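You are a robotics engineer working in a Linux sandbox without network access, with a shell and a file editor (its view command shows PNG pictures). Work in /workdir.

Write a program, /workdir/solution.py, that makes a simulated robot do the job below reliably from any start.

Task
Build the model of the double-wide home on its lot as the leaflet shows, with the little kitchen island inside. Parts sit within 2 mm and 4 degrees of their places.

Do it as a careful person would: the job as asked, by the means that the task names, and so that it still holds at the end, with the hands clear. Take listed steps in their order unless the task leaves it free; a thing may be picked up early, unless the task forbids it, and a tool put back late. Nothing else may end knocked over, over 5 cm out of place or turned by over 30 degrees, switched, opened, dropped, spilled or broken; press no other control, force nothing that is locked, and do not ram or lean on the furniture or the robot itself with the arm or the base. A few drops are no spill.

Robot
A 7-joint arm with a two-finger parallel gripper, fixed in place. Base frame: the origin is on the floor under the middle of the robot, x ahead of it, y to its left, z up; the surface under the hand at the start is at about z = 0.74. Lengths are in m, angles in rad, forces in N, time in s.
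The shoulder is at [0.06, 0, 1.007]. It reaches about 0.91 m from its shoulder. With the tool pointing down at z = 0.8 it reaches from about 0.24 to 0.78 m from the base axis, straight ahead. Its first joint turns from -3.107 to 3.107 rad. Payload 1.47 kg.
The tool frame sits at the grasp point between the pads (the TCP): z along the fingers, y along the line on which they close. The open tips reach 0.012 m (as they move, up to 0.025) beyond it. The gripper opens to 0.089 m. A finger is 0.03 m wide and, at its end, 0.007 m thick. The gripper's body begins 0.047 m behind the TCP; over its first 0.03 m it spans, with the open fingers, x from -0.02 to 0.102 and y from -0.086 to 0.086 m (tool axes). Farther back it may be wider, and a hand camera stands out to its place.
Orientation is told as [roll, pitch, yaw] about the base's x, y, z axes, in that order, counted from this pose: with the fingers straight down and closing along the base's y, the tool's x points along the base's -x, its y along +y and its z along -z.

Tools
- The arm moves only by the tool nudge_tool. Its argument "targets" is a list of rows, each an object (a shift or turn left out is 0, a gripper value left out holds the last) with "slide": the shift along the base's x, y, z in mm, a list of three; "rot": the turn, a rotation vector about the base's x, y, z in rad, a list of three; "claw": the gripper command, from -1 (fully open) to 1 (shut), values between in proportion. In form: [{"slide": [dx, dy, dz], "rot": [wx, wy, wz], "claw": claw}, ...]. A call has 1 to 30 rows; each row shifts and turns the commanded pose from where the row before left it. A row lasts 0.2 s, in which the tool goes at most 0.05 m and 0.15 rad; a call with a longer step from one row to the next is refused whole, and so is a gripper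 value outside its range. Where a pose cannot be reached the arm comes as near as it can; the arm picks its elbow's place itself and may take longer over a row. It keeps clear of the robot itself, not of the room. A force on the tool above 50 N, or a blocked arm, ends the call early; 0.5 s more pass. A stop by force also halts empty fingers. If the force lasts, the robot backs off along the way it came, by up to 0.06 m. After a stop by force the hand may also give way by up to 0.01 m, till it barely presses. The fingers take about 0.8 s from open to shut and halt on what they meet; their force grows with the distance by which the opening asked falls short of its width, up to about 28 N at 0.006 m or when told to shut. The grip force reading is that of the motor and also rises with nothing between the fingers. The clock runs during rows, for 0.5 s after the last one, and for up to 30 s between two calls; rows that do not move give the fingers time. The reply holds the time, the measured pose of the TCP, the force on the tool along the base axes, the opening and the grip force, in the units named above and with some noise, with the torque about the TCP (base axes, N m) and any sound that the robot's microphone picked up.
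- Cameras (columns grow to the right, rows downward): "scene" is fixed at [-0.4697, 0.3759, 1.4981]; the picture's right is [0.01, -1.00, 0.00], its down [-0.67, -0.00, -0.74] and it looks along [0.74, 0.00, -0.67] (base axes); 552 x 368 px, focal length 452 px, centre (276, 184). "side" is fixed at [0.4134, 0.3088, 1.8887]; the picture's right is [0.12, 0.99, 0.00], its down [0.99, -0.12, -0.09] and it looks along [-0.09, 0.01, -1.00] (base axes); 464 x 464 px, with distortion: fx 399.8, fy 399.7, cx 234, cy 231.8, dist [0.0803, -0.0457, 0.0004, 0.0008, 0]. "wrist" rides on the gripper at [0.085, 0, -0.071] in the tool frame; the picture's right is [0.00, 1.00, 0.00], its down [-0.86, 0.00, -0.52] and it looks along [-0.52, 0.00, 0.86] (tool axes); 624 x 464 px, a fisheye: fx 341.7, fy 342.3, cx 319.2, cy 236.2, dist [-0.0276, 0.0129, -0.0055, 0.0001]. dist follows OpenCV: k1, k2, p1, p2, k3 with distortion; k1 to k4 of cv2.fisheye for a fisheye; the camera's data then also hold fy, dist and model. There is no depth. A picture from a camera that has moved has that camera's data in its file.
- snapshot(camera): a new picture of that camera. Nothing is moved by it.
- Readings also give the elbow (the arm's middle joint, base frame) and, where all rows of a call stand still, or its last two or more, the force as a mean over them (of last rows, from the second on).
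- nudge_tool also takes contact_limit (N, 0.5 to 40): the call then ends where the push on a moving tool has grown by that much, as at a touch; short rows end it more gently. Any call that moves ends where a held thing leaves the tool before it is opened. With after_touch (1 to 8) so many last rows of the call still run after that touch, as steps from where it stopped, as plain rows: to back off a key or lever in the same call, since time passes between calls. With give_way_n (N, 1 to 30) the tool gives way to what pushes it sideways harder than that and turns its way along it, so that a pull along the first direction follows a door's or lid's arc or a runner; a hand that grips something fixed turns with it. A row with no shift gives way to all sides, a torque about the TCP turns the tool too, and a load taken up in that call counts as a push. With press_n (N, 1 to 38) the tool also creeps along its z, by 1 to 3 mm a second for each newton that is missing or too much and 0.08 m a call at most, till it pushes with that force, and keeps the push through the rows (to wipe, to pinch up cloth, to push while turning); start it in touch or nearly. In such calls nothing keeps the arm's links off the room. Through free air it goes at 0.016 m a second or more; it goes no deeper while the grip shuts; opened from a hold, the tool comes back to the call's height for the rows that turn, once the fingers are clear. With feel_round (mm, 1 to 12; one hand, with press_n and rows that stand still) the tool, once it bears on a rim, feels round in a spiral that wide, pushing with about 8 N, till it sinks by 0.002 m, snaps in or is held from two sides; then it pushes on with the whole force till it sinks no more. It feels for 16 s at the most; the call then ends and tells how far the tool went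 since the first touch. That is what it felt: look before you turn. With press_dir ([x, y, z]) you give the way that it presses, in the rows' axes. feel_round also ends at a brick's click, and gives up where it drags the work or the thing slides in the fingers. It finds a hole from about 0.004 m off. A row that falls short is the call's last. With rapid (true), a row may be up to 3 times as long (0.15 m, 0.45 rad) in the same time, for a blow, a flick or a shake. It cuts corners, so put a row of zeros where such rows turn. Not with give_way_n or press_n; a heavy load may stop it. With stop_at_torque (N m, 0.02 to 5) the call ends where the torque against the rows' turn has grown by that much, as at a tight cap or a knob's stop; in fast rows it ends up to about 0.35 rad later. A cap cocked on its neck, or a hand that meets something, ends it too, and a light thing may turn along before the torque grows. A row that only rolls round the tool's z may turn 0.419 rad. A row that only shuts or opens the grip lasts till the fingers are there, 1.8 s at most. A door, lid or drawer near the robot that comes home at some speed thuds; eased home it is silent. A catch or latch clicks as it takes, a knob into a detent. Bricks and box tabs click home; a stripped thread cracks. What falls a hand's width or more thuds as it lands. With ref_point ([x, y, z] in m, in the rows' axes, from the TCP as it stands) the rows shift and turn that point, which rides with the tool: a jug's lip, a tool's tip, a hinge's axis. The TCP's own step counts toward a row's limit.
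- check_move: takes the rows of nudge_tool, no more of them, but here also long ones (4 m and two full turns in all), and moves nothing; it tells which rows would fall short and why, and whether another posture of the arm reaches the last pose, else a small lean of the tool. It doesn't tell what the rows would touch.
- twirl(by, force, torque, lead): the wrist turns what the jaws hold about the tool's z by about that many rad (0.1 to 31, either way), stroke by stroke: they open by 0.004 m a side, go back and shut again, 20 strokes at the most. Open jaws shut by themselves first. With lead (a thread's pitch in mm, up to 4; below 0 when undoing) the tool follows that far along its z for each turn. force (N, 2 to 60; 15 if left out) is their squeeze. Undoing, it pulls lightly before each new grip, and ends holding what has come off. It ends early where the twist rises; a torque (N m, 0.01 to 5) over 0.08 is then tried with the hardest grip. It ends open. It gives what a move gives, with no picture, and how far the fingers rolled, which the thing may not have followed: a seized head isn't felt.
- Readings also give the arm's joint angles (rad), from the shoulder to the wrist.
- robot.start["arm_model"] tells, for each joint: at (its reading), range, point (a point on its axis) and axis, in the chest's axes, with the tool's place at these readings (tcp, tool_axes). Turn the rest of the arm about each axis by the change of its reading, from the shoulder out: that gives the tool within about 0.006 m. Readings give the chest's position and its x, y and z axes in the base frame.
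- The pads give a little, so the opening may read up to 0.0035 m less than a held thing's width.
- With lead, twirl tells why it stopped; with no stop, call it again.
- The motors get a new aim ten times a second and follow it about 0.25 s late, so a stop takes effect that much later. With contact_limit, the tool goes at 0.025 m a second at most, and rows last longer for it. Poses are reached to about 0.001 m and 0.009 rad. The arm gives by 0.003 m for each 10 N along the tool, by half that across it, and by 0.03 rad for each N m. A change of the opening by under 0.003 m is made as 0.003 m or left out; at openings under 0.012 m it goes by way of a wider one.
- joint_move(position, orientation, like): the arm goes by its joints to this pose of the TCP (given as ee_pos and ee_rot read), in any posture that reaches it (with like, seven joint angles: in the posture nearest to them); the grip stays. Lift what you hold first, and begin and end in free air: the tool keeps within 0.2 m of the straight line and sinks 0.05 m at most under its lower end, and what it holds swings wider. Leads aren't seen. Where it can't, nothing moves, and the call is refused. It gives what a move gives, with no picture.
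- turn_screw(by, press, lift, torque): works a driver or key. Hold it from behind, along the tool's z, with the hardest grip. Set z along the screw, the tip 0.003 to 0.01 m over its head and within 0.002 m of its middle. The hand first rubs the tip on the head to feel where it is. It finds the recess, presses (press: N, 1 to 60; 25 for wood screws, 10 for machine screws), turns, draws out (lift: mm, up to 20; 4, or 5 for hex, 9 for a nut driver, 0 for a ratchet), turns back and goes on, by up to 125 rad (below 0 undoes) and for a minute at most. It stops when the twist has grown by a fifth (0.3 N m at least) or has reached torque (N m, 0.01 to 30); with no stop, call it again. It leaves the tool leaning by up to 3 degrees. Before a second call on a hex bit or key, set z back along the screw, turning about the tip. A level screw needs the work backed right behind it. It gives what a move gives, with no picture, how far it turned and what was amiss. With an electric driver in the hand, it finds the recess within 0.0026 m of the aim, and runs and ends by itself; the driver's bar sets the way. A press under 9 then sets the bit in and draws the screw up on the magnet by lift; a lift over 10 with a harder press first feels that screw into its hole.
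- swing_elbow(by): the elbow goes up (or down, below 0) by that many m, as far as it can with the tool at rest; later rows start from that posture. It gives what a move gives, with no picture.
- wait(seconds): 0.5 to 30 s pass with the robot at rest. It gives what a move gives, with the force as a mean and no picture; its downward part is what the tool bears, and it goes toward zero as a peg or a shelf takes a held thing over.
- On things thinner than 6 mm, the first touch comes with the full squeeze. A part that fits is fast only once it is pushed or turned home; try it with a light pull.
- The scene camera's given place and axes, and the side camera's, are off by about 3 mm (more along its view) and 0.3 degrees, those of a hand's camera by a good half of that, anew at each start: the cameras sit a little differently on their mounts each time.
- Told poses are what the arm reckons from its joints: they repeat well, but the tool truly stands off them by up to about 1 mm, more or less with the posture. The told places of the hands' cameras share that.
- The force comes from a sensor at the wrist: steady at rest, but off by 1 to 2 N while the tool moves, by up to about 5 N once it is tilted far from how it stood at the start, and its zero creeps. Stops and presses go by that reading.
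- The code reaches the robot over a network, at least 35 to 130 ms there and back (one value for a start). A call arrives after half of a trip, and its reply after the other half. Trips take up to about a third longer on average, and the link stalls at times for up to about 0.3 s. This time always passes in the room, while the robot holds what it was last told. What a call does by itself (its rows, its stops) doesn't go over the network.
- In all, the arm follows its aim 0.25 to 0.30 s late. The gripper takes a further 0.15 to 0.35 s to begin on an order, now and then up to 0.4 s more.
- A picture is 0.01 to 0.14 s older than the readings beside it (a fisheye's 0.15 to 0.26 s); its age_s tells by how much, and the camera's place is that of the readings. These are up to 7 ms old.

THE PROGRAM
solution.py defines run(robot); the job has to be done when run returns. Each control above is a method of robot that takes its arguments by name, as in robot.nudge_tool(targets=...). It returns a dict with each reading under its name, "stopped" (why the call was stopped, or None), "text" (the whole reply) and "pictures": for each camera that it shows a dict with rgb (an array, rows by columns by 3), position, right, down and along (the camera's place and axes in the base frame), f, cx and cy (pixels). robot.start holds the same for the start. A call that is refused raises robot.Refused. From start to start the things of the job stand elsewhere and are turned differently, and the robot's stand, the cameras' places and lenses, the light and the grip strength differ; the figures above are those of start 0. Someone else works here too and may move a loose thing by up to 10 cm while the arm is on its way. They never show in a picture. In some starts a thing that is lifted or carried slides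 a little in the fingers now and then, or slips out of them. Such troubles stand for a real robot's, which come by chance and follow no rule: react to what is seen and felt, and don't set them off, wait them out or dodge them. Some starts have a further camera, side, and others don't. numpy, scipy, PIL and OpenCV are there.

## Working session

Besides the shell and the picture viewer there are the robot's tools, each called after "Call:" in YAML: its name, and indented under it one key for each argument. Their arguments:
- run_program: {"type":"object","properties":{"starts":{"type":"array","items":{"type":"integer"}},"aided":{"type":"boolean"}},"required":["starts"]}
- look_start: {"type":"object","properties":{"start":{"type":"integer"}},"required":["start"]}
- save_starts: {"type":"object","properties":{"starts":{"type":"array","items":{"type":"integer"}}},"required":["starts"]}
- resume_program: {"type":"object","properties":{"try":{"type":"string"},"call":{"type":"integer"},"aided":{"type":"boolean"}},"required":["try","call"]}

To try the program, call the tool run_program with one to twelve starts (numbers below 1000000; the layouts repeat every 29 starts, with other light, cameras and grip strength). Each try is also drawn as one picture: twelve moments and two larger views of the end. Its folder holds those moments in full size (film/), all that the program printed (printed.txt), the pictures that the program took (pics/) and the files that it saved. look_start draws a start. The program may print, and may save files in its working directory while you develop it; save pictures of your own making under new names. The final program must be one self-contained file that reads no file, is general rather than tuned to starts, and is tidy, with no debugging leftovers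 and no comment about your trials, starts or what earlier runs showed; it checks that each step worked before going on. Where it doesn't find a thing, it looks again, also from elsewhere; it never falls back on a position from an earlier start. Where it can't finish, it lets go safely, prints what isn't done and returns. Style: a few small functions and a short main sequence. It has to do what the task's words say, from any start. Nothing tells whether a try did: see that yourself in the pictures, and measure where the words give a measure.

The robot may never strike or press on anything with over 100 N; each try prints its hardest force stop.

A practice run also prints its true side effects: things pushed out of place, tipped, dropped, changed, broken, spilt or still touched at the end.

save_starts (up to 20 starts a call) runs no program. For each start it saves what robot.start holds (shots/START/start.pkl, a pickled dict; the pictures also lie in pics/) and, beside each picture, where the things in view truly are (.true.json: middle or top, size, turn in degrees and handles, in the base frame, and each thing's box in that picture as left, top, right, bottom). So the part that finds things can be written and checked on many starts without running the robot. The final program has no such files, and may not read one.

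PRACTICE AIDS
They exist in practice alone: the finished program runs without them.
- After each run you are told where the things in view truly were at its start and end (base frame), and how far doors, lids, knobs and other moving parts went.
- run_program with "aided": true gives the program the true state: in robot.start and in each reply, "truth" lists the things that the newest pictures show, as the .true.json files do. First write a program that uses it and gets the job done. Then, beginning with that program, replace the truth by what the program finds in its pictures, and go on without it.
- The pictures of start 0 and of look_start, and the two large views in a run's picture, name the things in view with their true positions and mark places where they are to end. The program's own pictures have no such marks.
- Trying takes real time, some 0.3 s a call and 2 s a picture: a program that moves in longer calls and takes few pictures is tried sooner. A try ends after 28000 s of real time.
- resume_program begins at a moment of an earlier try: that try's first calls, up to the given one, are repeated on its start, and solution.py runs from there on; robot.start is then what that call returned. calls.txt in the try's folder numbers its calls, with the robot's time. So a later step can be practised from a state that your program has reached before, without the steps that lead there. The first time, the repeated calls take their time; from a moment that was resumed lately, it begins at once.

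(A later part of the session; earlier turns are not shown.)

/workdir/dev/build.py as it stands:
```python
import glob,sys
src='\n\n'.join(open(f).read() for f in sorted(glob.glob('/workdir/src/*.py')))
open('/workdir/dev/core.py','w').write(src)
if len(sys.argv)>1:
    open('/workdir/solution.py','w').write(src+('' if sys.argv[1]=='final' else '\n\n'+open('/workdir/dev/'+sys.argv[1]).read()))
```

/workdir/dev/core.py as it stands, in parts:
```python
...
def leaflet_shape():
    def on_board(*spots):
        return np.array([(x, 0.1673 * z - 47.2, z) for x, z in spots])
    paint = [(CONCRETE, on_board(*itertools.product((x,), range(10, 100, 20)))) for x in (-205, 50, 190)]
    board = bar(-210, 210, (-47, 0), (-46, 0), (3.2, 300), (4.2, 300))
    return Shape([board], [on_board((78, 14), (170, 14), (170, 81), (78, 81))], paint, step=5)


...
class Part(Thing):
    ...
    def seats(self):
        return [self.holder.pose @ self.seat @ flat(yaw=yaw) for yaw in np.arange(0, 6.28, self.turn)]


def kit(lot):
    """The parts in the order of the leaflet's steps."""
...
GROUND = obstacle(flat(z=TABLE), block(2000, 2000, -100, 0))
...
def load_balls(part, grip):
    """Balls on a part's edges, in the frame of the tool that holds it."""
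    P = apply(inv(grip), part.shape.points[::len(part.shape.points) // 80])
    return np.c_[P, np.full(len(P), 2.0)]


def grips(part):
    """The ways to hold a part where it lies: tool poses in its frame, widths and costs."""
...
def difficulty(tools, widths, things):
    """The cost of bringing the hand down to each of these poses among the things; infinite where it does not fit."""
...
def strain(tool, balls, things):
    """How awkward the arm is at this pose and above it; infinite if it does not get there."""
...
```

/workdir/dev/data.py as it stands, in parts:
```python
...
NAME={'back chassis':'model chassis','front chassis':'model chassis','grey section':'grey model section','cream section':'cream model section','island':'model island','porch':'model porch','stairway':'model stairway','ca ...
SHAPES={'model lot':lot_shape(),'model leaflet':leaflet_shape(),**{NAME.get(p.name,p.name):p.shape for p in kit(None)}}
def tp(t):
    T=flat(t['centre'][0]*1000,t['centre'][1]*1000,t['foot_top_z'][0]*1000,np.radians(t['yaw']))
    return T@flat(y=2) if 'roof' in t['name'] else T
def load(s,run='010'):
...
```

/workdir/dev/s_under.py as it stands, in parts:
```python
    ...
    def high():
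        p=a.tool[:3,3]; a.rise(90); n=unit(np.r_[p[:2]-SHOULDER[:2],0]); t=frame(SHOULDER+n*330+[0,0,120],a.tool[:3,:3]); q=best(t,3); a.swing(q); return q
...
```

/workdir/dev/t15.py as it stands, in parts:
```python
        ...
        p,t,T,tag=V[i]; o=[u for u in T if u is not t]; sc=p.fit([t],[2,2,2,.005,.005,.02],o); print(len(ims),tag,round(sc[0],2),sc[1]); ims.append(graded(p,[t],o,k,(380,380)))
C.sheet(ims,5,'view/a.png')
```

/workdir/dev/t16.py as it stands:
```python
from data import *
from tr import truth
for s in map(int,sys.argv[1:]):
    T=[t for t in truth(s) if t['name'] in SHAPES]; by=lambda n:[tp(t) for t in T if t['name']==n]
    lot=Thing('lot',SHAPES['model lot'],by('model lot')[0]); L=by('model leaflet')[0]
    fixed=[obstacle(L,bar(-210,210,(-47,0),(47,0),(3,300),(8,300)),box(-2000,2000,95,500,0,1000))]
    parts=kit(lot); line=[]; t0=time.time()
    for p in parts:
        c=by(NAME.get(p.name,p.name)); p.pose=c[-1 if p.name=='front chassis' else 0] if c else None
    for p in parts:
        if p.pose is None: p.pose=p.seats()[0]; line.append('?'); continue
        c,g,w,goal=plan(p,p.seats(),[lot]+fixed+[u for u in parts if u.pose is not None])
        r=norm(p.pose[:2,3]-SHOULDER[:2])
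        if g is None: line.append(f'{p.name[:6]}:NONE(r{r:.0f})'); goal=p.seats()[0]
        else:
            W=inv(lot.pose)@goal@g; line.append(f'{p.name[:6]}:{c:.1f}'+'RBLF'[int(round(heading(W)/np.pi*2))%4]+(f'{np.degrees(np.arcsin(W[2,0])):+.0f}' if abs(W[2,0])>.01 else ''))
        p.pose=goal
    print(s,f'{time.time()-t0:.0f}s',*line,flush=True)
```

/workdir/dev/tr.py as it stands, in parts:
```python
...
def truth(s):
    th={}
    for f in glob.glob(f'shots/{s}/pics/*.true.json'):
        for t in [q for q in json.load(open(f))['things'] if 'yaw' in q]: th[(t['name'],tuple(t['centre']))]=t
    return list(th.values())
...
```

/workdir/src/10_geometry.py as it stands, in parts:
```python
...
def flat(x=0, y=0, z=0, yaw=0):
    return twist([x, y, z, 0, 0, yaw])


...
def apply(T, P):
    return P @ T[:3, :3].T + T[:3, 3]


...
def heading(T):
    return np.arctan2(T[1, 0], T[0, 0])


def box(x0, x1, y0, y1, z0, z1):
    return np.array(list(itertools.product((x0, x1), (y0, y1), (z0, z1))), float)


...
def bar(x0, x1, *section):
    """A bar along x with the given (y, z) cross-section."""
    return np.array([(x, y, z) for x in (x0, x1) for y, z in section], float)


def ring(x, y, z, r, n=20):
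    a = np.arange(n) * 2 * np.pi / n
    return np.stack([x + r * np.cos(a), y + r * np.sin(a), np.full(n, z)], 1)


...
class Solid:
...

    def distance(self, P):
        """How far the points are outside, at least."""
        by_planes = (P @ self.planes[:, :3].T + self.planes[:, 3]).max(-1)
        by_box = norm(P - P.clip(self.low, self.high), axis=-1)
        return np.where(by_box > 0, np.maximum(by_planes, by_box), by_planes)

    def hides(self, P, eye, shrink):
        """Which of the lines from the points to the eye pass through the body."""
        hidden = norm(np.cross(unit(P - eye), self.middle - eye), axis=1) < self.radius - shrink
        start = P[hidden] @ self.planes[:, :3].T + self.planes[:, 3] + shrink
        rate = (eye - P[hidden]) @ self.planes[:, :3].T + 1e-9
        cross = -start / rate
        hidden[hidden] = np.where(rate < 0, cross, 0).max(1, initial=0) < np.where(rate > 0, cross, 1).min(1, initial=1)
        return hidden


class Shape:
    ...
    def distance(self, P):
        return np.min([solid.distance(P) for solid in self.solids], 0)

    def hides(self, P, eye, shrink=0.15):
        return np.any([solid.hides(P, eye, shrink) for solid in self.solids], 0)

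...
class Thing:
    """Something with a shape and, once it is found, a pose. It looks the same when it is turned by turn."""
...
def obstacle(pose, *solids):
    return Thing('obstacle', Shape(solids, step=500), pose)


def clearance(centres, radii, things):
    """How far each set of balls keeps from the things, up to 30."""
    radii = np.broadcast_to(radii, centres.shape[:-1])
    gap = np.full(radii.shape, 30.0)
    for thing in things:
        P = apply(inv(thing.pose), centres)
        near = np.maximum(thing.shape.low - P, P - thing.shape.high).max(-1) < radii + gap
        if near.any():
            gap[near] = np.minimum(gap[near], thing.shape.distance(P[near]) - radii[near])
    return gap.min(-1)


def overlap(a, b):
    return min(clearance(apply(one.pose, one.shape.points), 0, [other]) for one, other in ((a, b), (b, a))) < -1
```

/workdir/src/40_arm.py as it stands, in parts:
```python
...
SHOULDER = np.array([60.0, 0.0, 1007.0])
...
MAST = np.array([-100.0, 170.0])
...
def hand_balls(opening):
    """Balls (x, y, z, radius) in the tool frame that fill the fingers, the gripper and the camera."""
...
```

View /workdir/start0/pics/000_scene.png

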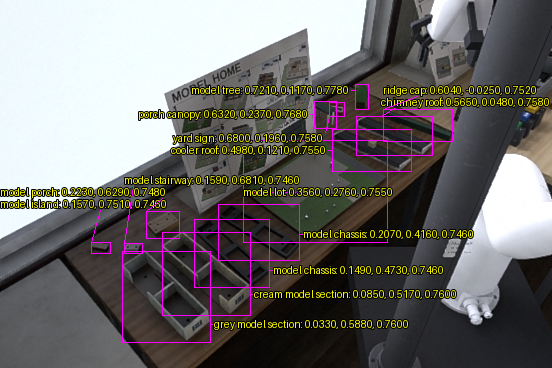

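```bash
cd /workdir && cat dev/tr.py; ls view; ls shots/0 shots/0/pics; python3 -c "
import sys; sys.path.insert(0,'dev')
from tr import truth
for s in range(40):
    n=[t['name'] for t in truth(s)]
    if 'model leaflet' not in n or 'model lot' not in n: print(s,n)
"; cat runs/010_start29/calls.txt | head -30
```

```text
import pickle,json,glob,cv2,numpy as np,collections
def truth(s):
    th={}
    for f in glob.glob(f'shots/{s}/pics/*.true.json'):
        for t in [q for q in json.load(open(f))['things'] if 'yaw' in q]: th[(t['name'],tuple(t['centre']))]=t
    return list(th.values())
if __name__=='__main__':
  by=collections.defaultdict(list)
  for s in range(29):
    th=truth(s)
    lot=[t for t in th if t['name']=='model lot'][0]
    a=np.radians(lot['yaw']);
    if s==12: a-=np.pi
    R=np.array([[np.cos(a),np.sin(a)],[-np.sin(a),np.cos(a)]])
    for t in th:
        p=R@(np.array(t['centre'][:2])-lot['centre'][:2])
        by[t['name']].append((s,np.round(p*1000).astype(int).tolist(),int((t['yaw']-np.degrees(a)+180)%360-180),t['tilt'],t['size'],round(np.hypot(t['centre'][0]-.06,t['centre'][1]),2), {k:v for k,v in t.items() if k not in('name','centre','size','yaw','tilt','foot_top_z','box')}))
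  for n,l in by.items():
    print(n,len(l),set(tuple(x[4]) for x in l),set(x[3] for x in l),l[0][6])
    print('   ',' '.join(f"{x[0]}:{x[1][0]},{x[1][1]},{x[2]}" for x in l))
    print('   reach',min(x[5] for x in l),max(x[5] for x in l))
a.png
b.png
leaf0.png
leaf1.png
leaf10.png
leaf11.png
leaf12.png
leaf2.png
leaf3.png
leaf4.png
leaf5.png
leaf6.png
leaf7.png
leaf8.png
leaf9.png
ov_scene_0.png
ov_scene_12.png
ov_scene_18.png
ov_scene_24.png
ov_scene_6.png
ov_side_0.png
ov_side_12.png
ov_side_18.png
ov_side_24.png
ov_side_6.png
ov_wrist_0.png
ov_wrist_12.png
ov_wrist_18.png
ov_wrist_24.png
ov_wrist_6.png
s29.png
shots/0:
pics
start.pkl

shots/0/pics:
000_scene.json
000_scene.png
000_scene.true.json
000_side.json
000_side.png
000_side.true.json
000_wrist.json
000_wrist.png
000_wrist.true.json
0 ['model lot', 'model chassis', 'model chassis', 'cream model section', 'grey model section', 'model island', 'cooler roof', 'chimney roof', 'ridge cap', 'model porch', 'model stairway', 'porch canopy', 'model tree', 'yard sign']
5 ['model lot', 'model chassis', 'model chassis', 'cream model section', 'grey model section', 'model island', 'cooler roof', 'chimney roof', 'ridge cap', 'model porch', 'model stairway', 'porch canopy', 'model tree', 'yard sign', 'red double breaker', 'green breaker']
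6 ['model lot', 'model chassis', 'model chassis', 'cream model section', 'grey model section', 'model island', 'cooler roof', 'chimney roof', 'ridge cap', 'model porch', 'model stairway', 'porch canopy', 'model tree', 'yard sign']
29 ['model lot', 'model chassis', 'model chassis', 'cream model section', 'grey model section', 'model island', 'cooler roof', 'chimney roof', 'ridge cap', 'model porch', 'model stairway', 'porch canopy', 'model tree', 'yard sign', 'red double breaker', 'green breaker']
34 ['model lot', 'model chassis', 'model chassis', 'cream model section', 'grey model section', 'model island', 'cooler roof', 'chimney roof', 'ridge cap', 'model porch', 'model stairway', 'porch canopy', 'model tree', 'yard sign', 'red double breaker', 'green breaker']
38 ['model lot', 'model chassis', 'model chassis', 'cream model section', 'grey model section', 'model island', 'cooler roof', 'chimney roof', 'ridge cap', 'model porch', 'model stairway', 'porch canopy', 'model tree', 'yard sign']
1 1.0 s nudge_tool
2 3.3 s joint_move
3 5.5 s joint_move
4 5.6 s snapshot
5 8.2 s joint_move
6 10.7 s joint_move
7 10.8 s snapshot
8 13.5 s joint_move
9 16.2 s joint_move
10 18.8 s joint_move
11 18.9 s snapshot
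12 21.9 s joint_move
13 24.8 s joint_move
14 24.9 s snapshot
15 27.8 s joint_move
16 28.0 s snapshot
17 30.4 s joint_move
18 30.5 s snapshot
19 32.1 s joint_move
20 32.2 s snapshot
21 34.1 s joint_move
22 36.4 s joint_move
23 39.5 s joint_move
24 39.7 s snapshot
25 41.1 s joint_move
26 41.2 s snapshot
```

```bash
cd /workdir && sed -i "s/L=by('model leaflet')\[0\]/L=(by('model leaflet') or [lot.pose@flat(0,185)])[0]/" dev/t16.py && python3 dev/build.py && (python3 dev/t16.py 0 1 2 3 > /tmp/a.txt 2>&1 & python3 dev/t16.py 4 5 6 7 > /tmp/b.txt 2>&1; wait; cat /tmp/a.txt /tmp/b.txt)
```

```text
0 126s back c:1.9F front :0.9B grey s:2.9B+10 cream :0.9B island:NONE(r757) chimne:1.6F cooler:1.4B+10 ridge :1.0R porch:1.7B stairw:2.2B canopy:NONE(r619) sign:1.8L-10 tree:0.2L
1 126s back c:1.0F front :0.8B grey s:0.8F cream :0.7F island:1.5B chimne:0.4F cooler:1.0B ridge :0.8R porch:NONE(r614) stairw:3.6F+10 canopy:1.0F sign:3.6F+20 tree:2.1F+20
2 95s back c:1.2F front :0.7B grey s:1.4B cream :0.9B island:1.6B chimne:0.8F cooler:0.7B ridge :1.5L porch:NONE(r672) stairw:2.3B canopy:1.1L sign:0.7R tree:0.1B
3 73s back c:2.0F front :0.7B grey s:2.3F cream :0.8B island:2.4B-10 chimne:1.5F cooler:1.2B ridge :0.8L porch:1.6B stairw:NONE(r660) canopy:3.6L-20 sign:2.2B-10 tree:0.2B
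4 137s back c:2.6B+10 front :0.8B grey s:1.8B+10 cream :0.8B island:NONE(r806) chimne:1.7B+10 cooler:0.9B ridge :1.2L porch:1.7B stairw:2.2B canopy:2.2L-10 sign:0.8L tree:0.1B
5 87s back c:1.8F front :0.7B grey s:2.1F cream :0.7B island:4.2B-20 chimne:1.4F cooler:1.4B+10 ridge :0.8R porch:1.7B stairw:NONE(r739) canopy:NONE(r593) sign:0.7L tree:1.2B-10
6 84s back c:1.5F front :0.8B grey s:2.0F-10 cream :0.8B island:1.5B chimne:1.6F cooler:0.5B ridge :0.9R porch:1.6B stairw:NONE(r739) canopy:NONE(r572) sign:1.8B-10 tree:0.2B
7 107s back c:1.0F front :0.7B grey s:0.9F cream :0.7B island:1.5F chimne:0.6F cooler:0.5B ridge :0.8R porch:NONE(r623) stairw:NONE(r645) canopy:1.6B-10 sign:3.4F+20 tree:1.1B-10
```

View /workdir/view/leaf0.png

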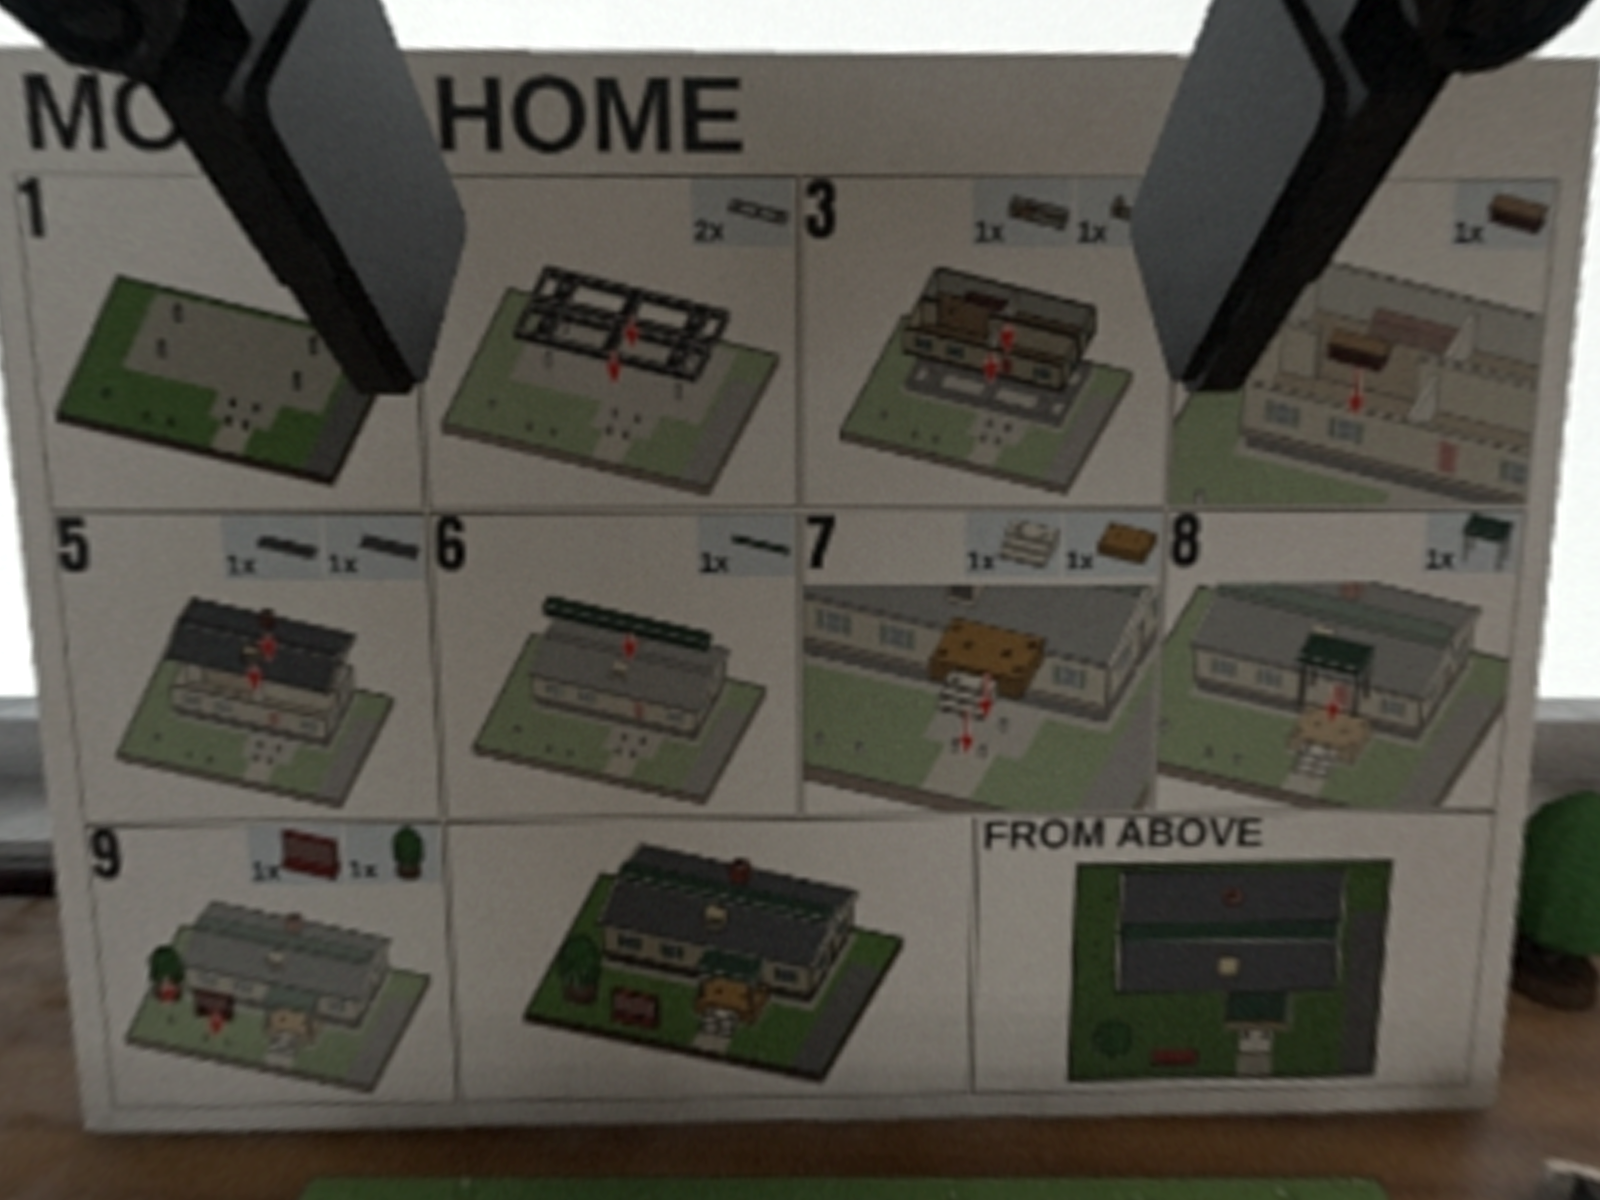

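```bash
cd /workdir && export OMP_NUM_THREADS=1 OPENBLAS_NUM_THREADS=1 && python3 -m cProfile -s cumtime dev/t16.py 1 2>&1 | head -40
```

```text
1 37s back c:1.0F front :0.8B grey s:0.8F cream :0.7F island:1.5B chimne:0.4F cooler:1.0B ridge :0.8R porch:NONE(r614) stairw:3.6F+10 canopy:1.0F sign:3.6F+20 tree:2.1F+20
         3688942 function calls (3672700 primitive calls) in 37.488 seconds

   Ordered by: cumulative time

   ncalls  tottime  percall  cumtime  percall filename:lineno(function)
    513/1    0.003    0.000   37.489   37.489 {built-in method builtins.exec}
        1    0.001    0.001   37.489   37.489 t16.py:1(<module>)
       13    0.071    0.005   36.749    2.827 core.py:858(plan)
      673    4.795    0.007   32.525    0.048 core.py:172(clearance)
       44    0.131    0.003   31.924    0.726 core.py:835(difficulty)
    80893   21.182    0.000   21.182    0.000 {method 'reduce' of 'numpy.ufunc' objects}
    17720    0.013    0.000   19.519    0.001 {method 'max' of 'numpy.ndarray' objects}
    17846    0.006    0.000   19.507    0.001 _methods.py:41(_amax)
     1618    0.010    0.000   14.908    0.009 core.py:147(distance)
     6922    4.054    0.001   14.806    0.002 core.py:104(distance)
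    21389    2.860    0.000    2.860    0.000 core.py:48(apply)
       13    0.036    0.003    2.744    0.211 core.py:815(grips)
    49902    0.309    0.000    1.887    0.000 _linalg.py:2623(norm)
     7995    0.006    0.000    1.196    0.000 {method 'clip' of 'numpy.ndarray' objects}
     7995    1.189    0.000    1.190    0.000 _methods.py:98(_clip)
      553    0.001    0.000    1.088    0.002 core.py:849(strain)
       71    0.002    0.000    0.916    0.013 __init__.py:1(<module>)
      927    0.005    0.000    0.811    0.001 core.py:711(posture)
    11109    0.152    0.000    0.596    0.000 core.py:675(hand_balls)
    631/2    0.002    0.000    0.564    0.282 <frozen importlib._bootstrap>:1349(_find_and_load)
    629/2    0.001    0.000    0.564    0.282 <frozen importlib._bootstrap>:1304(_find_and_load_unlocked)
    602/2    0.001    0.000    0.564    0.282 <frozen importlib._bootstrap>:911(_load_unlocked)
    492/2    0.001    0.000    0.564    0.282 <frozen importlib._bootstrap_external>:1017(exec_module)
   1480/6    0.001    0.000    0.564    0.094 <frozen importlib._bootstrap>:480(_call_with_frames_removed)
        2    0.000    0.000    0.562    0.281 data.py:1(<module>)
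      927    0.252    0.000    0.457    0.000 core.py:639(postures)
     1573    0.158    0.000    0.422    0.000 core.py:624(link_frames)
       29    0.090    0.003    0.394    0.014 core.py:126(__init__)
     1203    0.025    0.000    0.393    0.000 core.py:663(awkwardness)
    27584    0.191    0.000    0.374    0.000 core.py:616(about)
        2    0.000    0.000    0.347    0.174 core.py:305(kit)
        2    0.000    0.000    0.328    0.164 core.py:1(<module>)
    56889    0.219    0.000    0.321    0.000 function_base.py:26(linspace)
    10872    0.020    0.000    0.252    0.000 core.py:809(load_balls)
```

```bash
cd /workdir && export OMP_NUM_THREADS=1 OPENBLAS_NUM_THREADS=1 && python3 - <<'E'
import re
s=open('src/10_geometry.py').read()
old=s[s.index('    def distance(self, P):\n        """How far the points are outside'):s.index('    def hides(self, P, eye, shrink):')]
new='''    def distance(self, P):
        """How far the points are outside, at least."""
        Q = np.ascontiguousarray(P.reshape(-1, 3).T)
        by_planes = (self.planes[:, :3] @ Q + self.planes[:, 3:]).max(0)
        by_box = norm(Q - Q.clip(self.low[:, None], self.high[:, None]), axis=0)
        return np.where(by_box > 0, np.maximum(by_planes, by_box), by_planes).reshape(P.shape[:-1])

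'''
s=s.replace(old,new)
old=s[s.index('def clearance('):s.index('def overlap(')]
new='''def clearance(centres, radii, things, enough=15.0):
    """How far each set of balls keeps from the things, up to enough."""
    Q = np.ascontiguousarray(centres.reshape(-1, 3).T)
    radii = np.broadcast_to(radii, centres.shape[:-1]).ravel()
    gap = np.full(len(radii), enough)
    for thing in things:
        back = inv(thing.pose)
        P = back[:3, :3] @ Q + back[:3, 3:]
        near = np.maximum(thing.shape.low[:, None] - P, P - thing.shape.high[:, None]).max(0) < radii + gap
        if near.any():
            gap[near] = np.minimum(gap[near], thing.shape.distance(P[:, near].T) - radii[near])
    return gap.reshape(centres.shape[:-1]).min(-1)


'''
s=s.replace(old,new)
open('src/10_geometry.py','w').write(s)
E
python3 dev/build.py; cat > dev/t17.py <<'E'
from data import *
from tr import truth
def layout(s):
    T=[t for t in truth(s) if t['name'] in SHAPES]; by=lambda n:[tp(t) for t in T if t['name']==n]
    lot=Thing('lot',SHAPES['model lot'],by('model lot')[0]); L=(by('model leaflet') or [lot.pose@flat(0,185)])[0]
    fixed=[obstacle(L,bar(-210,210,(-47,0),(47,0),(3,300),(8,300)),box(-2000,2000,95,500,0,1000))]
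    parts=kit(lot)
    for p in parts:
        c=by(NAME.get(p.name,p.name)); p.pose=c[-1 if p.name=='front chassis' else 0] if c else None
    return lot,fixed,parts
if __name__=='__main__':
  for a in sys.argv[1:]:
    s,name=a.split(':'); lot,fixed,parts=layout(int(s))
    for p in parts:
        if p.name==name: break
        p.pose=p.seats()[0]
    things=[GROUND,lot]+fixed+[u for u in parts if u.pose is not None and u is not p]
    tools,w,c=grips(p); print(a,'at',(inv(lot.pose)@p.pose)[:2,3],np.degrees(heading(inv(lot.pose)@p.pose)).round(),'r',norm(p.pose[:2,3]-SHOULDER[:2]).round(),len(tools))
    for label,pose in [('pick',p.pose)]+[(f'seat{k}',g) for k,g in enumerate(p.seats())]:
        d=difficulty(pose@tools,w,things); res={}
        for k in np.argsort(d+c):
            if not np.isfinite(d[k]): break
            key=(w[k],int(round(heading(tools[k])/np.pi*2))%4,int(round(np.degrees(np.arcsin(tools[k][2,0])))))
            if key not in res: res[key]=d[k]+c[k],strain(pose@tools[k],np.vstack([load_balls(p,tools[k]),hand_balls(w[k])]),things)
        print('  ',label,' '.join(f'{k[0]:.0f}/{k[1]}/{k[2]:+d}:{v[0]:.1f},{v[1]:.1f}' for k,v in sorted(res.items())))
E
python3 dev/t17.py 1:porch 0:canopy 3:stairway 0:island 7:stairway 6:canopy
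```

```text
1:porch at [-446.89  225.14] 24.0 r 614.0 1540
   pick 40/0/-20:1.3,0.2 40/0/-10:0.8,0.1 40/0/+0:0.3,0.0 40/0/+10:0.8,0.1 40/0/+20:1.3,0.2 40/0/+30:1.9,0.2 40/0/+40:2.7,0.3 40/0/+50:3.2,0.3 40/2/-40:2.7,0.3 40/2/-30:1.9,0.2 40/2/-20:1.3,0.2 40/2/-10:0.8,0.1 40/2/+0:0.3,0.0 40/2/+10:0.8,0.1 40/2/+20:1.3,0.2 58/1/-10:0.8,0.0 58/1/+0:0.3,0.0 58/1/+10:0.7,0.0 58/1/+20:1.3,0.1 58/1/+30:1.8,0.3 58/1/+40:2.6,0.5 58/1/+50:3.2,0.2 58/3/-40:2.6,0.7 58/3/-30:1.8,0.3 58/3/-20:1.3,0.1 58/3/-10:0.7,0.2 58/3/+0:0.3,0.2 58/3/+10:0.7,0.3
   seat0 58/1/+0:1.3,inf 58/1/+10:0.8,inf 58/1/+20:1.2,inf 58/1/+30:1.8,inf 58/1/+40:2.4,inf 58/1/+50:3.1,inf 58/3/-40:2.4,inf 58/3/-30:1.8,inf 58/3/-20:1.2,inf 58/3/-10:0.8,inf 58/3/+0:1.0,inf
   seat1 58/1/-40:2.4,inf 58/1/-30:1.8,inf 58/1/-20:1.2,inf 58/1/-10:0.8,inf 58/1/+0:1.0,inf 58/3/+0:1.3,inf 58/3/+10:0.8,inf 58/3/+20:1.2,inf 58/3/+30:1.8,inf 58/3/+40:2.4,inf 58/3/+50:3.1,inf
0:canopy at [219.78 171.45] -88.0 r 619.0 1516
   pick 55/1/-30:2.8,0.2 55/3/+50:3.3,inf
   seat0 31/0/-50:4.6,0.5 31/0/-40:4.0,0.4 31/0/-30:3.2,0.5 31/0/-20:2.2,0.3 31/0/-10:1.4,0.1 31/0/+0:0.7,0.0 31/0/+10:1.4,0.1 31/0/+20:2.2,0.3 31/0/+30:3.2,0.5 31/0/+40:4.0,0.6 31/0/+50:4.6,0.4 31/2/-40:4.0,0.5 31/2/-30:3.2,0.4 31/2/-20:2.2,0.3 31/2/-10:1.4,0.1 31/2/+0:0.7,0.0 31/2/+10:1.4,0.1 31/2/+20:2.2,0.3 31/2/+30:3.2,0.6 31/2/+40:4.0,0.5 31/2/+50:4.6,0.5 55/1/-30:1.8,0.1 55/1/-20:1.5,0.1 55/1/-10:1.0,0.2 55/1/+0:0.5,0.1 55/1/+10:0.8,0.0 55/1/+20:1.2,0.1 55/1/+30:1.6,inf 55/1/+40:2.0,inf 55/1/+50:2.5,inf 55/3/-50:2.5,inf 55/3/-40:2.0,inf 55/3/-30:1.6,inf 55/3/-20:1.2,0.3 55/3/-10:0.8,0.4 55/3/+0:0.5,0.7 55/3/+10:1.0,inf 55/3/+20:1.5,inf 55/3/+30:1.8,0.9
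   seat1 31/0/-40:4.0,0.5 31/0/-30:3.2,0.4 31/0/-20:2.2,0.3 31/0/-10:1.4,0.1 31/0/+0:0.7,0.0 31/0/+10:1.4,0.1 31/0/+20:2.2,0.3 31/0/+30:3.2,0.6 31/0/+40:4.0,0.5 31/0/+50:4.6,0.5 31/2/-50:4.6,0.5 31/2/-40:4.0,0.4 31/2/-30:3.2,0.5 31/2/-20:2.2,0.3 31/2/-10:1.4,0.1 31/2/+0:0.7,0.0 31/2/+10:1.4,0.1 31/2/+20:2.2,0.3 31/2/+30:3.2,0.5 31/2/+40:4.0,0.6 31/2/+50:4.6,0.4 55/1/-50:2.5,inf 55/1/-40:2.0,inf 55/1/-30:1.6,inf 55/1/-20:1.2,0.3 55/1/-10:0.8,0.4 55/1/+0:0.5,0.7 55/1/+10:1.0,inf 55/1/+20:1.5,inf 55/1/+30:1.8,0.9 55/3/-30:1.8,0.1 55/3/-20:1.5,0.1 55/3/-10:1.0,0.2 55/3/+0:0.5,0.1 55/3/+10:0.8,0.0 55/3/+20:1.2,0.1 55/3/+30:1.6,inf 55/3/+40:2.0,inf 55/3/+50:2.5,inf
3:stairway at [-302.64  178.19] 0.0 r 660.0 728
   pick 
   seat0 30/1/+0:1.8,0.1 30/1/+10:2.4,inf 30/1/+50:4.6,inf 30/3/-10:2.4,inf 30/3/+0:1.8,1.0 30/3/+10:2.3,inf
0:island at [-479.92  186.81] -57.0 r 757.0 1522
   pick 12/0/-40:3.1,inf 12/0/-30:2.3,0.2 12/0/-20:1.7,0.3 12/0/-10:1.1,0.5 12/0/+0:0.5,inf 12/2/+0:1.4,inf 12/2/+10:1.1,0.0 12/2/+20:1.7,0.0 12/2/+30:2.3,0.1 12/2/+40:3.1,0.2 12/2/+50:3.9,0.4 36/1/-10:1.4,inf 36/1/+0:1.0,inf 36/1/+10:1.4,inf 36/1/+20:2.1,inf 36/1/+30:2.8,inf 36/1/+40:3.5,inf 36/1/+50:4.0,inf 36/3/-40:3.5,inf 36/3/-30:2.8,inf 36/3/-20:2.1,inf 36/3/-10:1.4,inf 36/3/+0:1.0,inf 36/3/+10:1.4,inf
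   seat0 36/1/-20:2.8,0.0 36/1/-10:1.6,0.1 36/1/+0:1.2,0.3 36/1/+10:1.6,0.1 36/1/+20:2.8,0.2 36/3/-20:2.8,0.3 36/3/-10:1.6,0.5 36/3/+0:1.2,inf 36/3/+10:1.6,1.1 36/3/+20:2.8,0.8
   seat1 36/1/-20:2.8,0.3 36/1/-10:1.6,0.5 36/1/+0:1.2,inf 36/1/+10:1.6,1.1 36/1/+20:2.8,0.8 36/3/-20:2.8,0.0 36/3/-10:1.6,0.1 36/3/+0:1.2,0.3 36/3/+10:1.6,0.1 36/3/+20:2.8,0.2
7:stairway at [-526.43   13.47] 118.0 r 645.0 728
   pick 30/1/-40:3.3,inf 30/1/-30:2.7,inf 30/1/-20:1.9,0.1 30/1/-10:1.3,0.1 30/1/+0:0.8,0.0 30/1/+10:1.4,0.1 30/1/+20:2.1,0.2 30/1/+30:3.0,0.4 30/1/+40:3.8,0.5 30/1/+50:4.3,0.6 30/3/-40:3.8,0.5 30/3/-30:3.0,0.4 30/3/-20:2.1,0.2 30/3/-10:1.4,0.1 30/3/+0:0.8,0.0 30/3/+10:1.3,0.1 30/3/+20:1.9,0.1 30/3/+30:2.7,inf 30/3/+40:3.3,inf 30/3/+50:4.0,inf
   seat0 30/1/+0:1.8,inf 30/1/+10:2.4,inf 30/1/+50:4.6,inf 30/3/-10:2.4,inf 30/3/+0:1.8,inf 30/3/+10:2.3,inf
6:canopy at [265.14 199.87] -86.0 r 572.0 1516
   pick 
   seat0 31/0/-50:4.6,0.9 31/0/-40:4.0,0.3 31/0/-30:3.2,0.3 31/0/-20:2.2,0.3 31/0/-10:1.4,0.1 31/0/+0:0.7,0.0 31/0/+10:1.4,0.1 31/0/+20:2.2,0.2 31/0/+30:3.2,0.2 31/0/+40:4.0,0.3 31/0/+50:4.6,inf 31/2/-40:4.0,0.3 31/2/-30:3.2,0.3 31/2/-20:2.2,0.2 31/2/-10:1.4,0.1 31/2/+0:0.7,0.0 31/2/+10:1.4,0.1 31/2/+20:2.2,0.3 31/2/+30:3.2,0.3 31/2/+40:4.0,0.4 31/2/+50:4.6,1.3 55/1/-30:1.8,0.1 55/1/-20:1.5,0.0 55/1/-10:1.0,0.0 55/1/+0:0.5,0.0 55/1/+10:0.8,inf 55/1/+20:1.2,inf 55/1/+30:1.6,inf 55/1/+40:2.0,inf 55/1/+50:2.5,inf 55/3/-50:2.5,inf 55/3/-40:2.0,inf 55/3/-30:1.6,inf 55/3/-20:1.2,inf 55/3/-10:0.8,inf 55/3/+0:0.5,0.7 55/3/+10:1.0,0.9 55/3/+20:1.5,inf 55/3/+30:1.8,inf
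   seat1 31/0/-40:4.0,0.3 31/0/-30:3.2,0.3 31/0/-20:2.2,0.2 31/0/-10:1.4,0.1 31/0/+0:0.7,0.0 31/0/+10:1.4,0.1 31/0/+20:2.2,0.3 31/0/+30:3.2,0.3 31/0/+40:4.0,0.4 31/0/+50:4.6,1.3 31/2/-50:4.6,0.9 31/2/-40:4.0,0.3 31/2/-30:3.2,0.3 31/2/-20:2.2,0.3 31/2/-10:1.4,0.1 31/2/+0:0.7,0.0 31/2/+10:1.4,0.1 31/2/+20:2.2,0.2 31/2/+30:3.2,0.2 31/2/+40:4.0,0.3 31/2/+50:4.6,inf 55/1/-50:2.5,inf 55/1/-40:2.0,inf 55/1/-30:1.6,inf 55/1/-20:1.2,inf 55/1/-10:0.8,inf 55/1/+0:0.5,0.7 55/1/+10:1.0,0.9 55/1/+20:1.5,inf 55/1/+30:1.8,inf 55/3/-30:1.8,0.1 55/3/-20:1.5,0.0 55/3/-10:1.0,0.0 55/3/+0:0.5,0.0 55/3/+10:0.8,inf 55/3/+20:1.2,inf 55/3/+30:1.6,inf 55/3/+40:2.0,inf 55/3/+50:2.5,inf
```

```bash
cd /workdir && export OMP_NUM_THREADS=1 OPENBLAS_NUM_THREADS=1 && cat > dev/t18.py <<'E'
from t17 import *
# plan drawings of all layouts in the lot's frame
ims=[]
for s in map(int,sys.argv[1:]):
    lot,fixed,parts=layout(s); W=lot.pose if s!=12 else lot.pose@flat(yaw=np.pi)
    im=np.full((430,760,3),255,np.uint8); k=.6
    def px(P): Q=apply(inv(W),P); return np.c_[390+k*Q[:,0],200-k*Q[:,1]].round().astype(np.int32)
    for t in [lot,Thing('',leaflet_shape(),fixed[0].pose)]+parts:
        if t.pose is None: continue
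        h=cv2.convexHull(px(apply(t.pose,t.shape.corners))); cv2.polylines(im,[h],True,(0,0,0),1)
        if t.name: cv2.putText(im,t.name[:5],tuple(map(int,px(t.pose[None,:3,3])[0])),0,.35,(0,0,255))
    cv2.polylines(im,[px(apply(fixed[0].pose,np.array([[-900,95,0],[900,95,0.]])))],False,(255,0,0),1)
    for r in (75,720): cv2.polylines(im,[px(ring(60,0,0,r,90))],True,(0,160,0),1)
    cv2.polylines(im,[px(ring(*MAST,0,62))],True,(0,160,0),1)
    cv2.putText(im,str(s),(5,20),0,.7,(0,0,0)); ims.append(im)
cv2.imwrite('view/a.png',np.vstack([np.hstack(ims[i:i+2]) for i in range(0,len(ims),2)]))
E
python3 dev/t18.py 0 1 3 5 6 7
```

```text
(no output)
```

View /workdir/view/a.png

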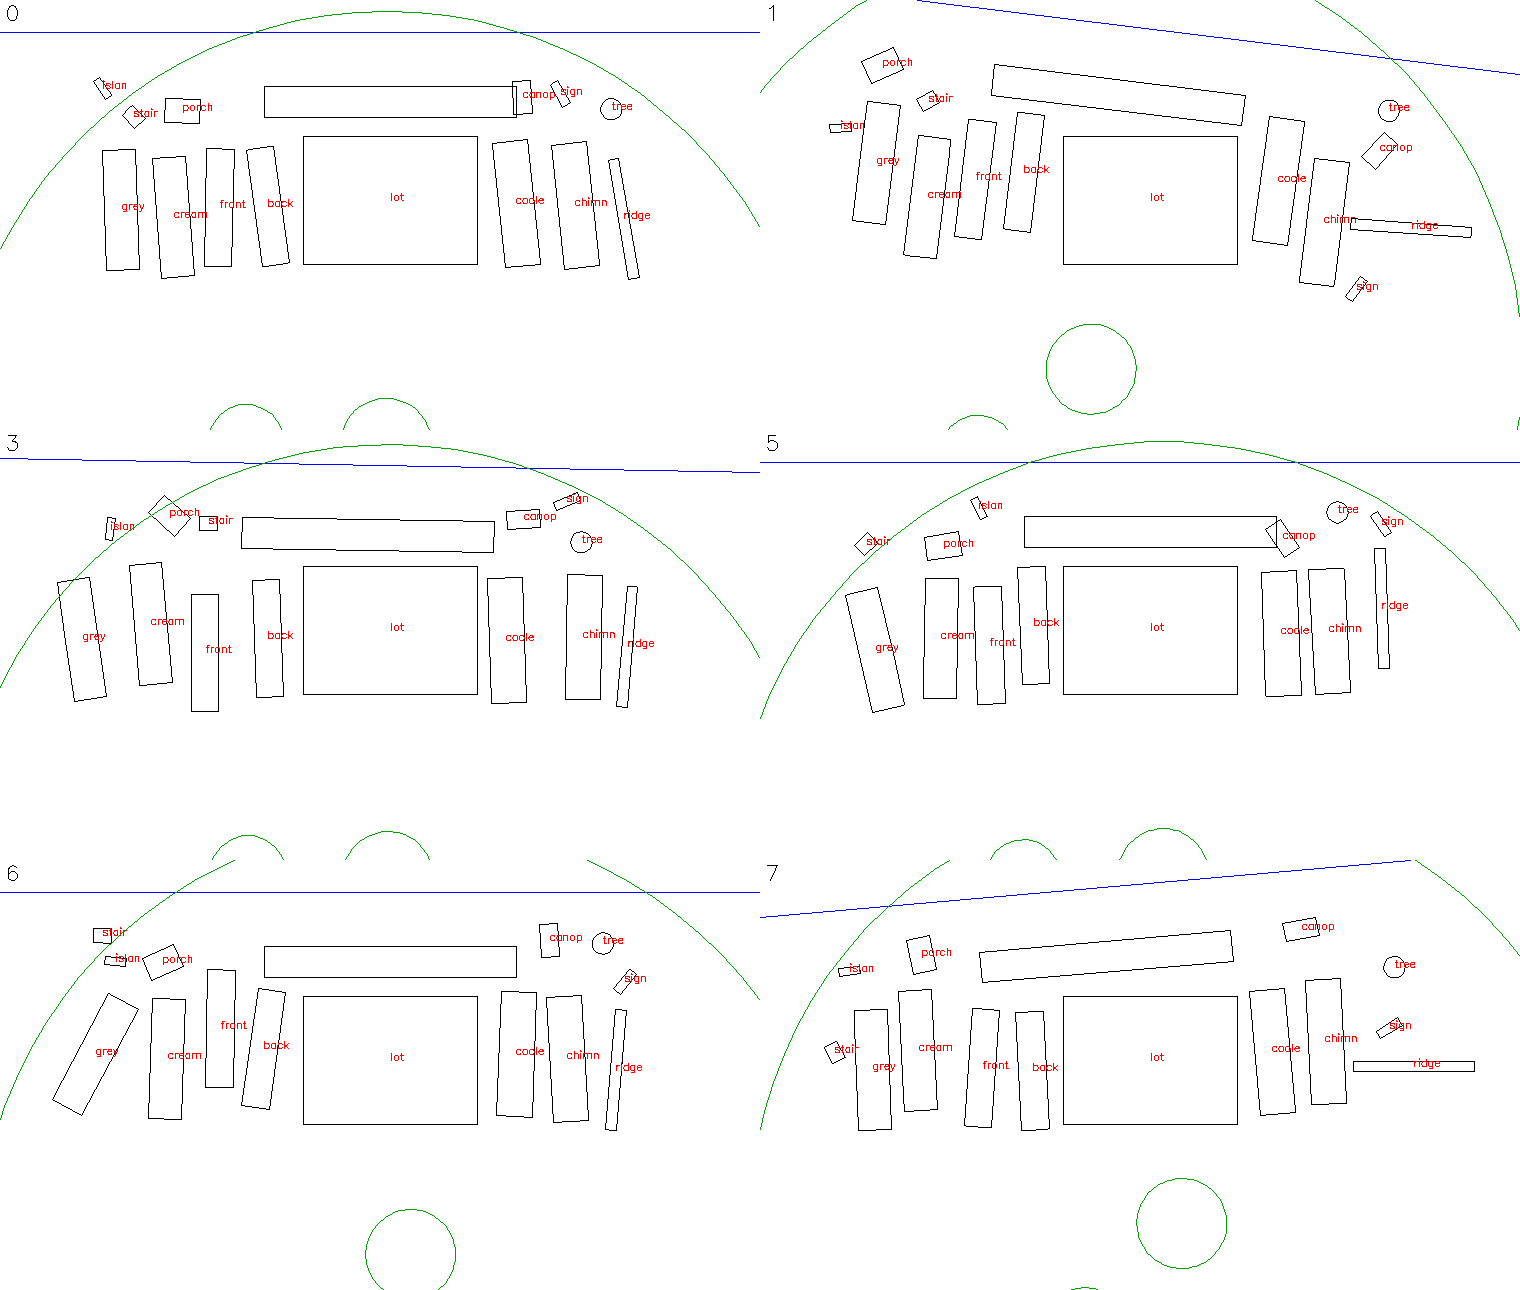

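```bash
cd /workdir && export OMP_NUM_THREADS=1 OPENBLAS_NUM_THREADS=1 && ls runs/010_start29/pics | head -30; python3 - <<'E'
import sys; sys.path.insert(0,'dev')
from t17 import *
import json
print({k:v for k,v in json.load(open('shots/0/pics/000_side.true.json')).items() if k!='things'}); print(json.load(open('shots/0/pics/000_side.true.json'))['things'][:3])
for s in range(29):
    lot,fixed,parts=layout(s); W=lot.pose if s!=12 else lot.pose@flat(yaw=np.pi)
    P=np.array([p.pose[:3,3] for p in parts if p.pose is not None]); out=[]
    for t in truth(s):
        if t['name'] in SHAPES: continue
        c=1000*np.array(t['centre']); d=norm(P[:,:2]-c[:2],axis=1).min()
        if d<330: out.append(f"{t['name'][:16]}@{apply(inv(W),c)[:2].round()} h{t['foot_top_z'][1]*1000-740:.0f} d{d:.0f}")
    print(s,len(P),'xmax',apply(inv(W),P)[:,0].max().round(),*out)
E
```

```text
000_scene.json
000_scene.png
000_side.json
000_side.png
000_wrist.json
000_wrist.png
005_wrist.json
005_wrist.png
009_wrist.json
009_wrist.png
014_wrist.json
014_wrist.png
018_wrist.json
018_wrist.png
021_wrist.json
021_wrist.png
023_wrist.json
023_wrist.png
025_wrist.json
025_wrist.png
031_wrist.json
031_wrist.png
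033_wrist.json
033_wrist.png
{'time_s': 0.0}
[{'name': 'model lot', 'centre': [0.356, 0.276, 0.755], 'size': [0.29, 0.215, 0.03], 'yaw': -46.0, 'tilt': 0, 'foot_top_z': [0.74, 0.77], 'box': [158, 189, 281, 317]}, {'name': 'model chassis', 'centre': [0.207, 0.416, 0.746], 'size': [0.196, 0.046, 0.012], 'yaw': 52.0, 'tilt': 0, 'foot_top_z': [0.74, 0.752], 'box': [228, 171, 295, 219]}, {'name': 'model chassis', 'centre': [0.149, 0.473, 0.746], 'size': [0.196, 0.046, 0.012], 'yaw': 43.0, 'tilt': 0, 'foot_top_z': [0.74, 0.752], 'box': [248, 146, 310, 201]}]
0 13 xmax 389.0
1 13 xmax 435.0
2 13 xmax 426.0
3 13 xmax 395.0
4 13 xmax 393.0
5 13 xmax 385.0 red double break@[ 549. -105.] h74 d216 green breaker@[ 542. -217.] h74 d298
6 13 xmax 391.0
7 13 xmax 439.0
8 13 xmax 403.0
9 13 xmax 410.0
10 13 xmax 402.0
11 13 xmax 416.0
12 13 xmax 421.0 red double break@[ 520. -182.] h74 d174
13 13 xmax 389.0
14 13 xmax 422.0 red double break@[ 544. -100.] h74 d155
15 13 xmax 426.0 red double break@[ 527. -170.] h74 d182
16 13 xmax 442.0
17 13 xmax 430.0
18 13 xmax 388.0
19 13 xmax 417.0
20 13 xmax 396.0 red double break@[529. -87.] h74 d193
21 13 xmax 432.0
22 13 xmax 403.0 red double break@[ 519. -175.] h74 d173
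23 13 xmax 432.0
24 13 xmax 433.0
25 13 xmax 393.0
26 13 xmax 420.0
27 13 xmax 456.0
28 13 xmax 404.0
```

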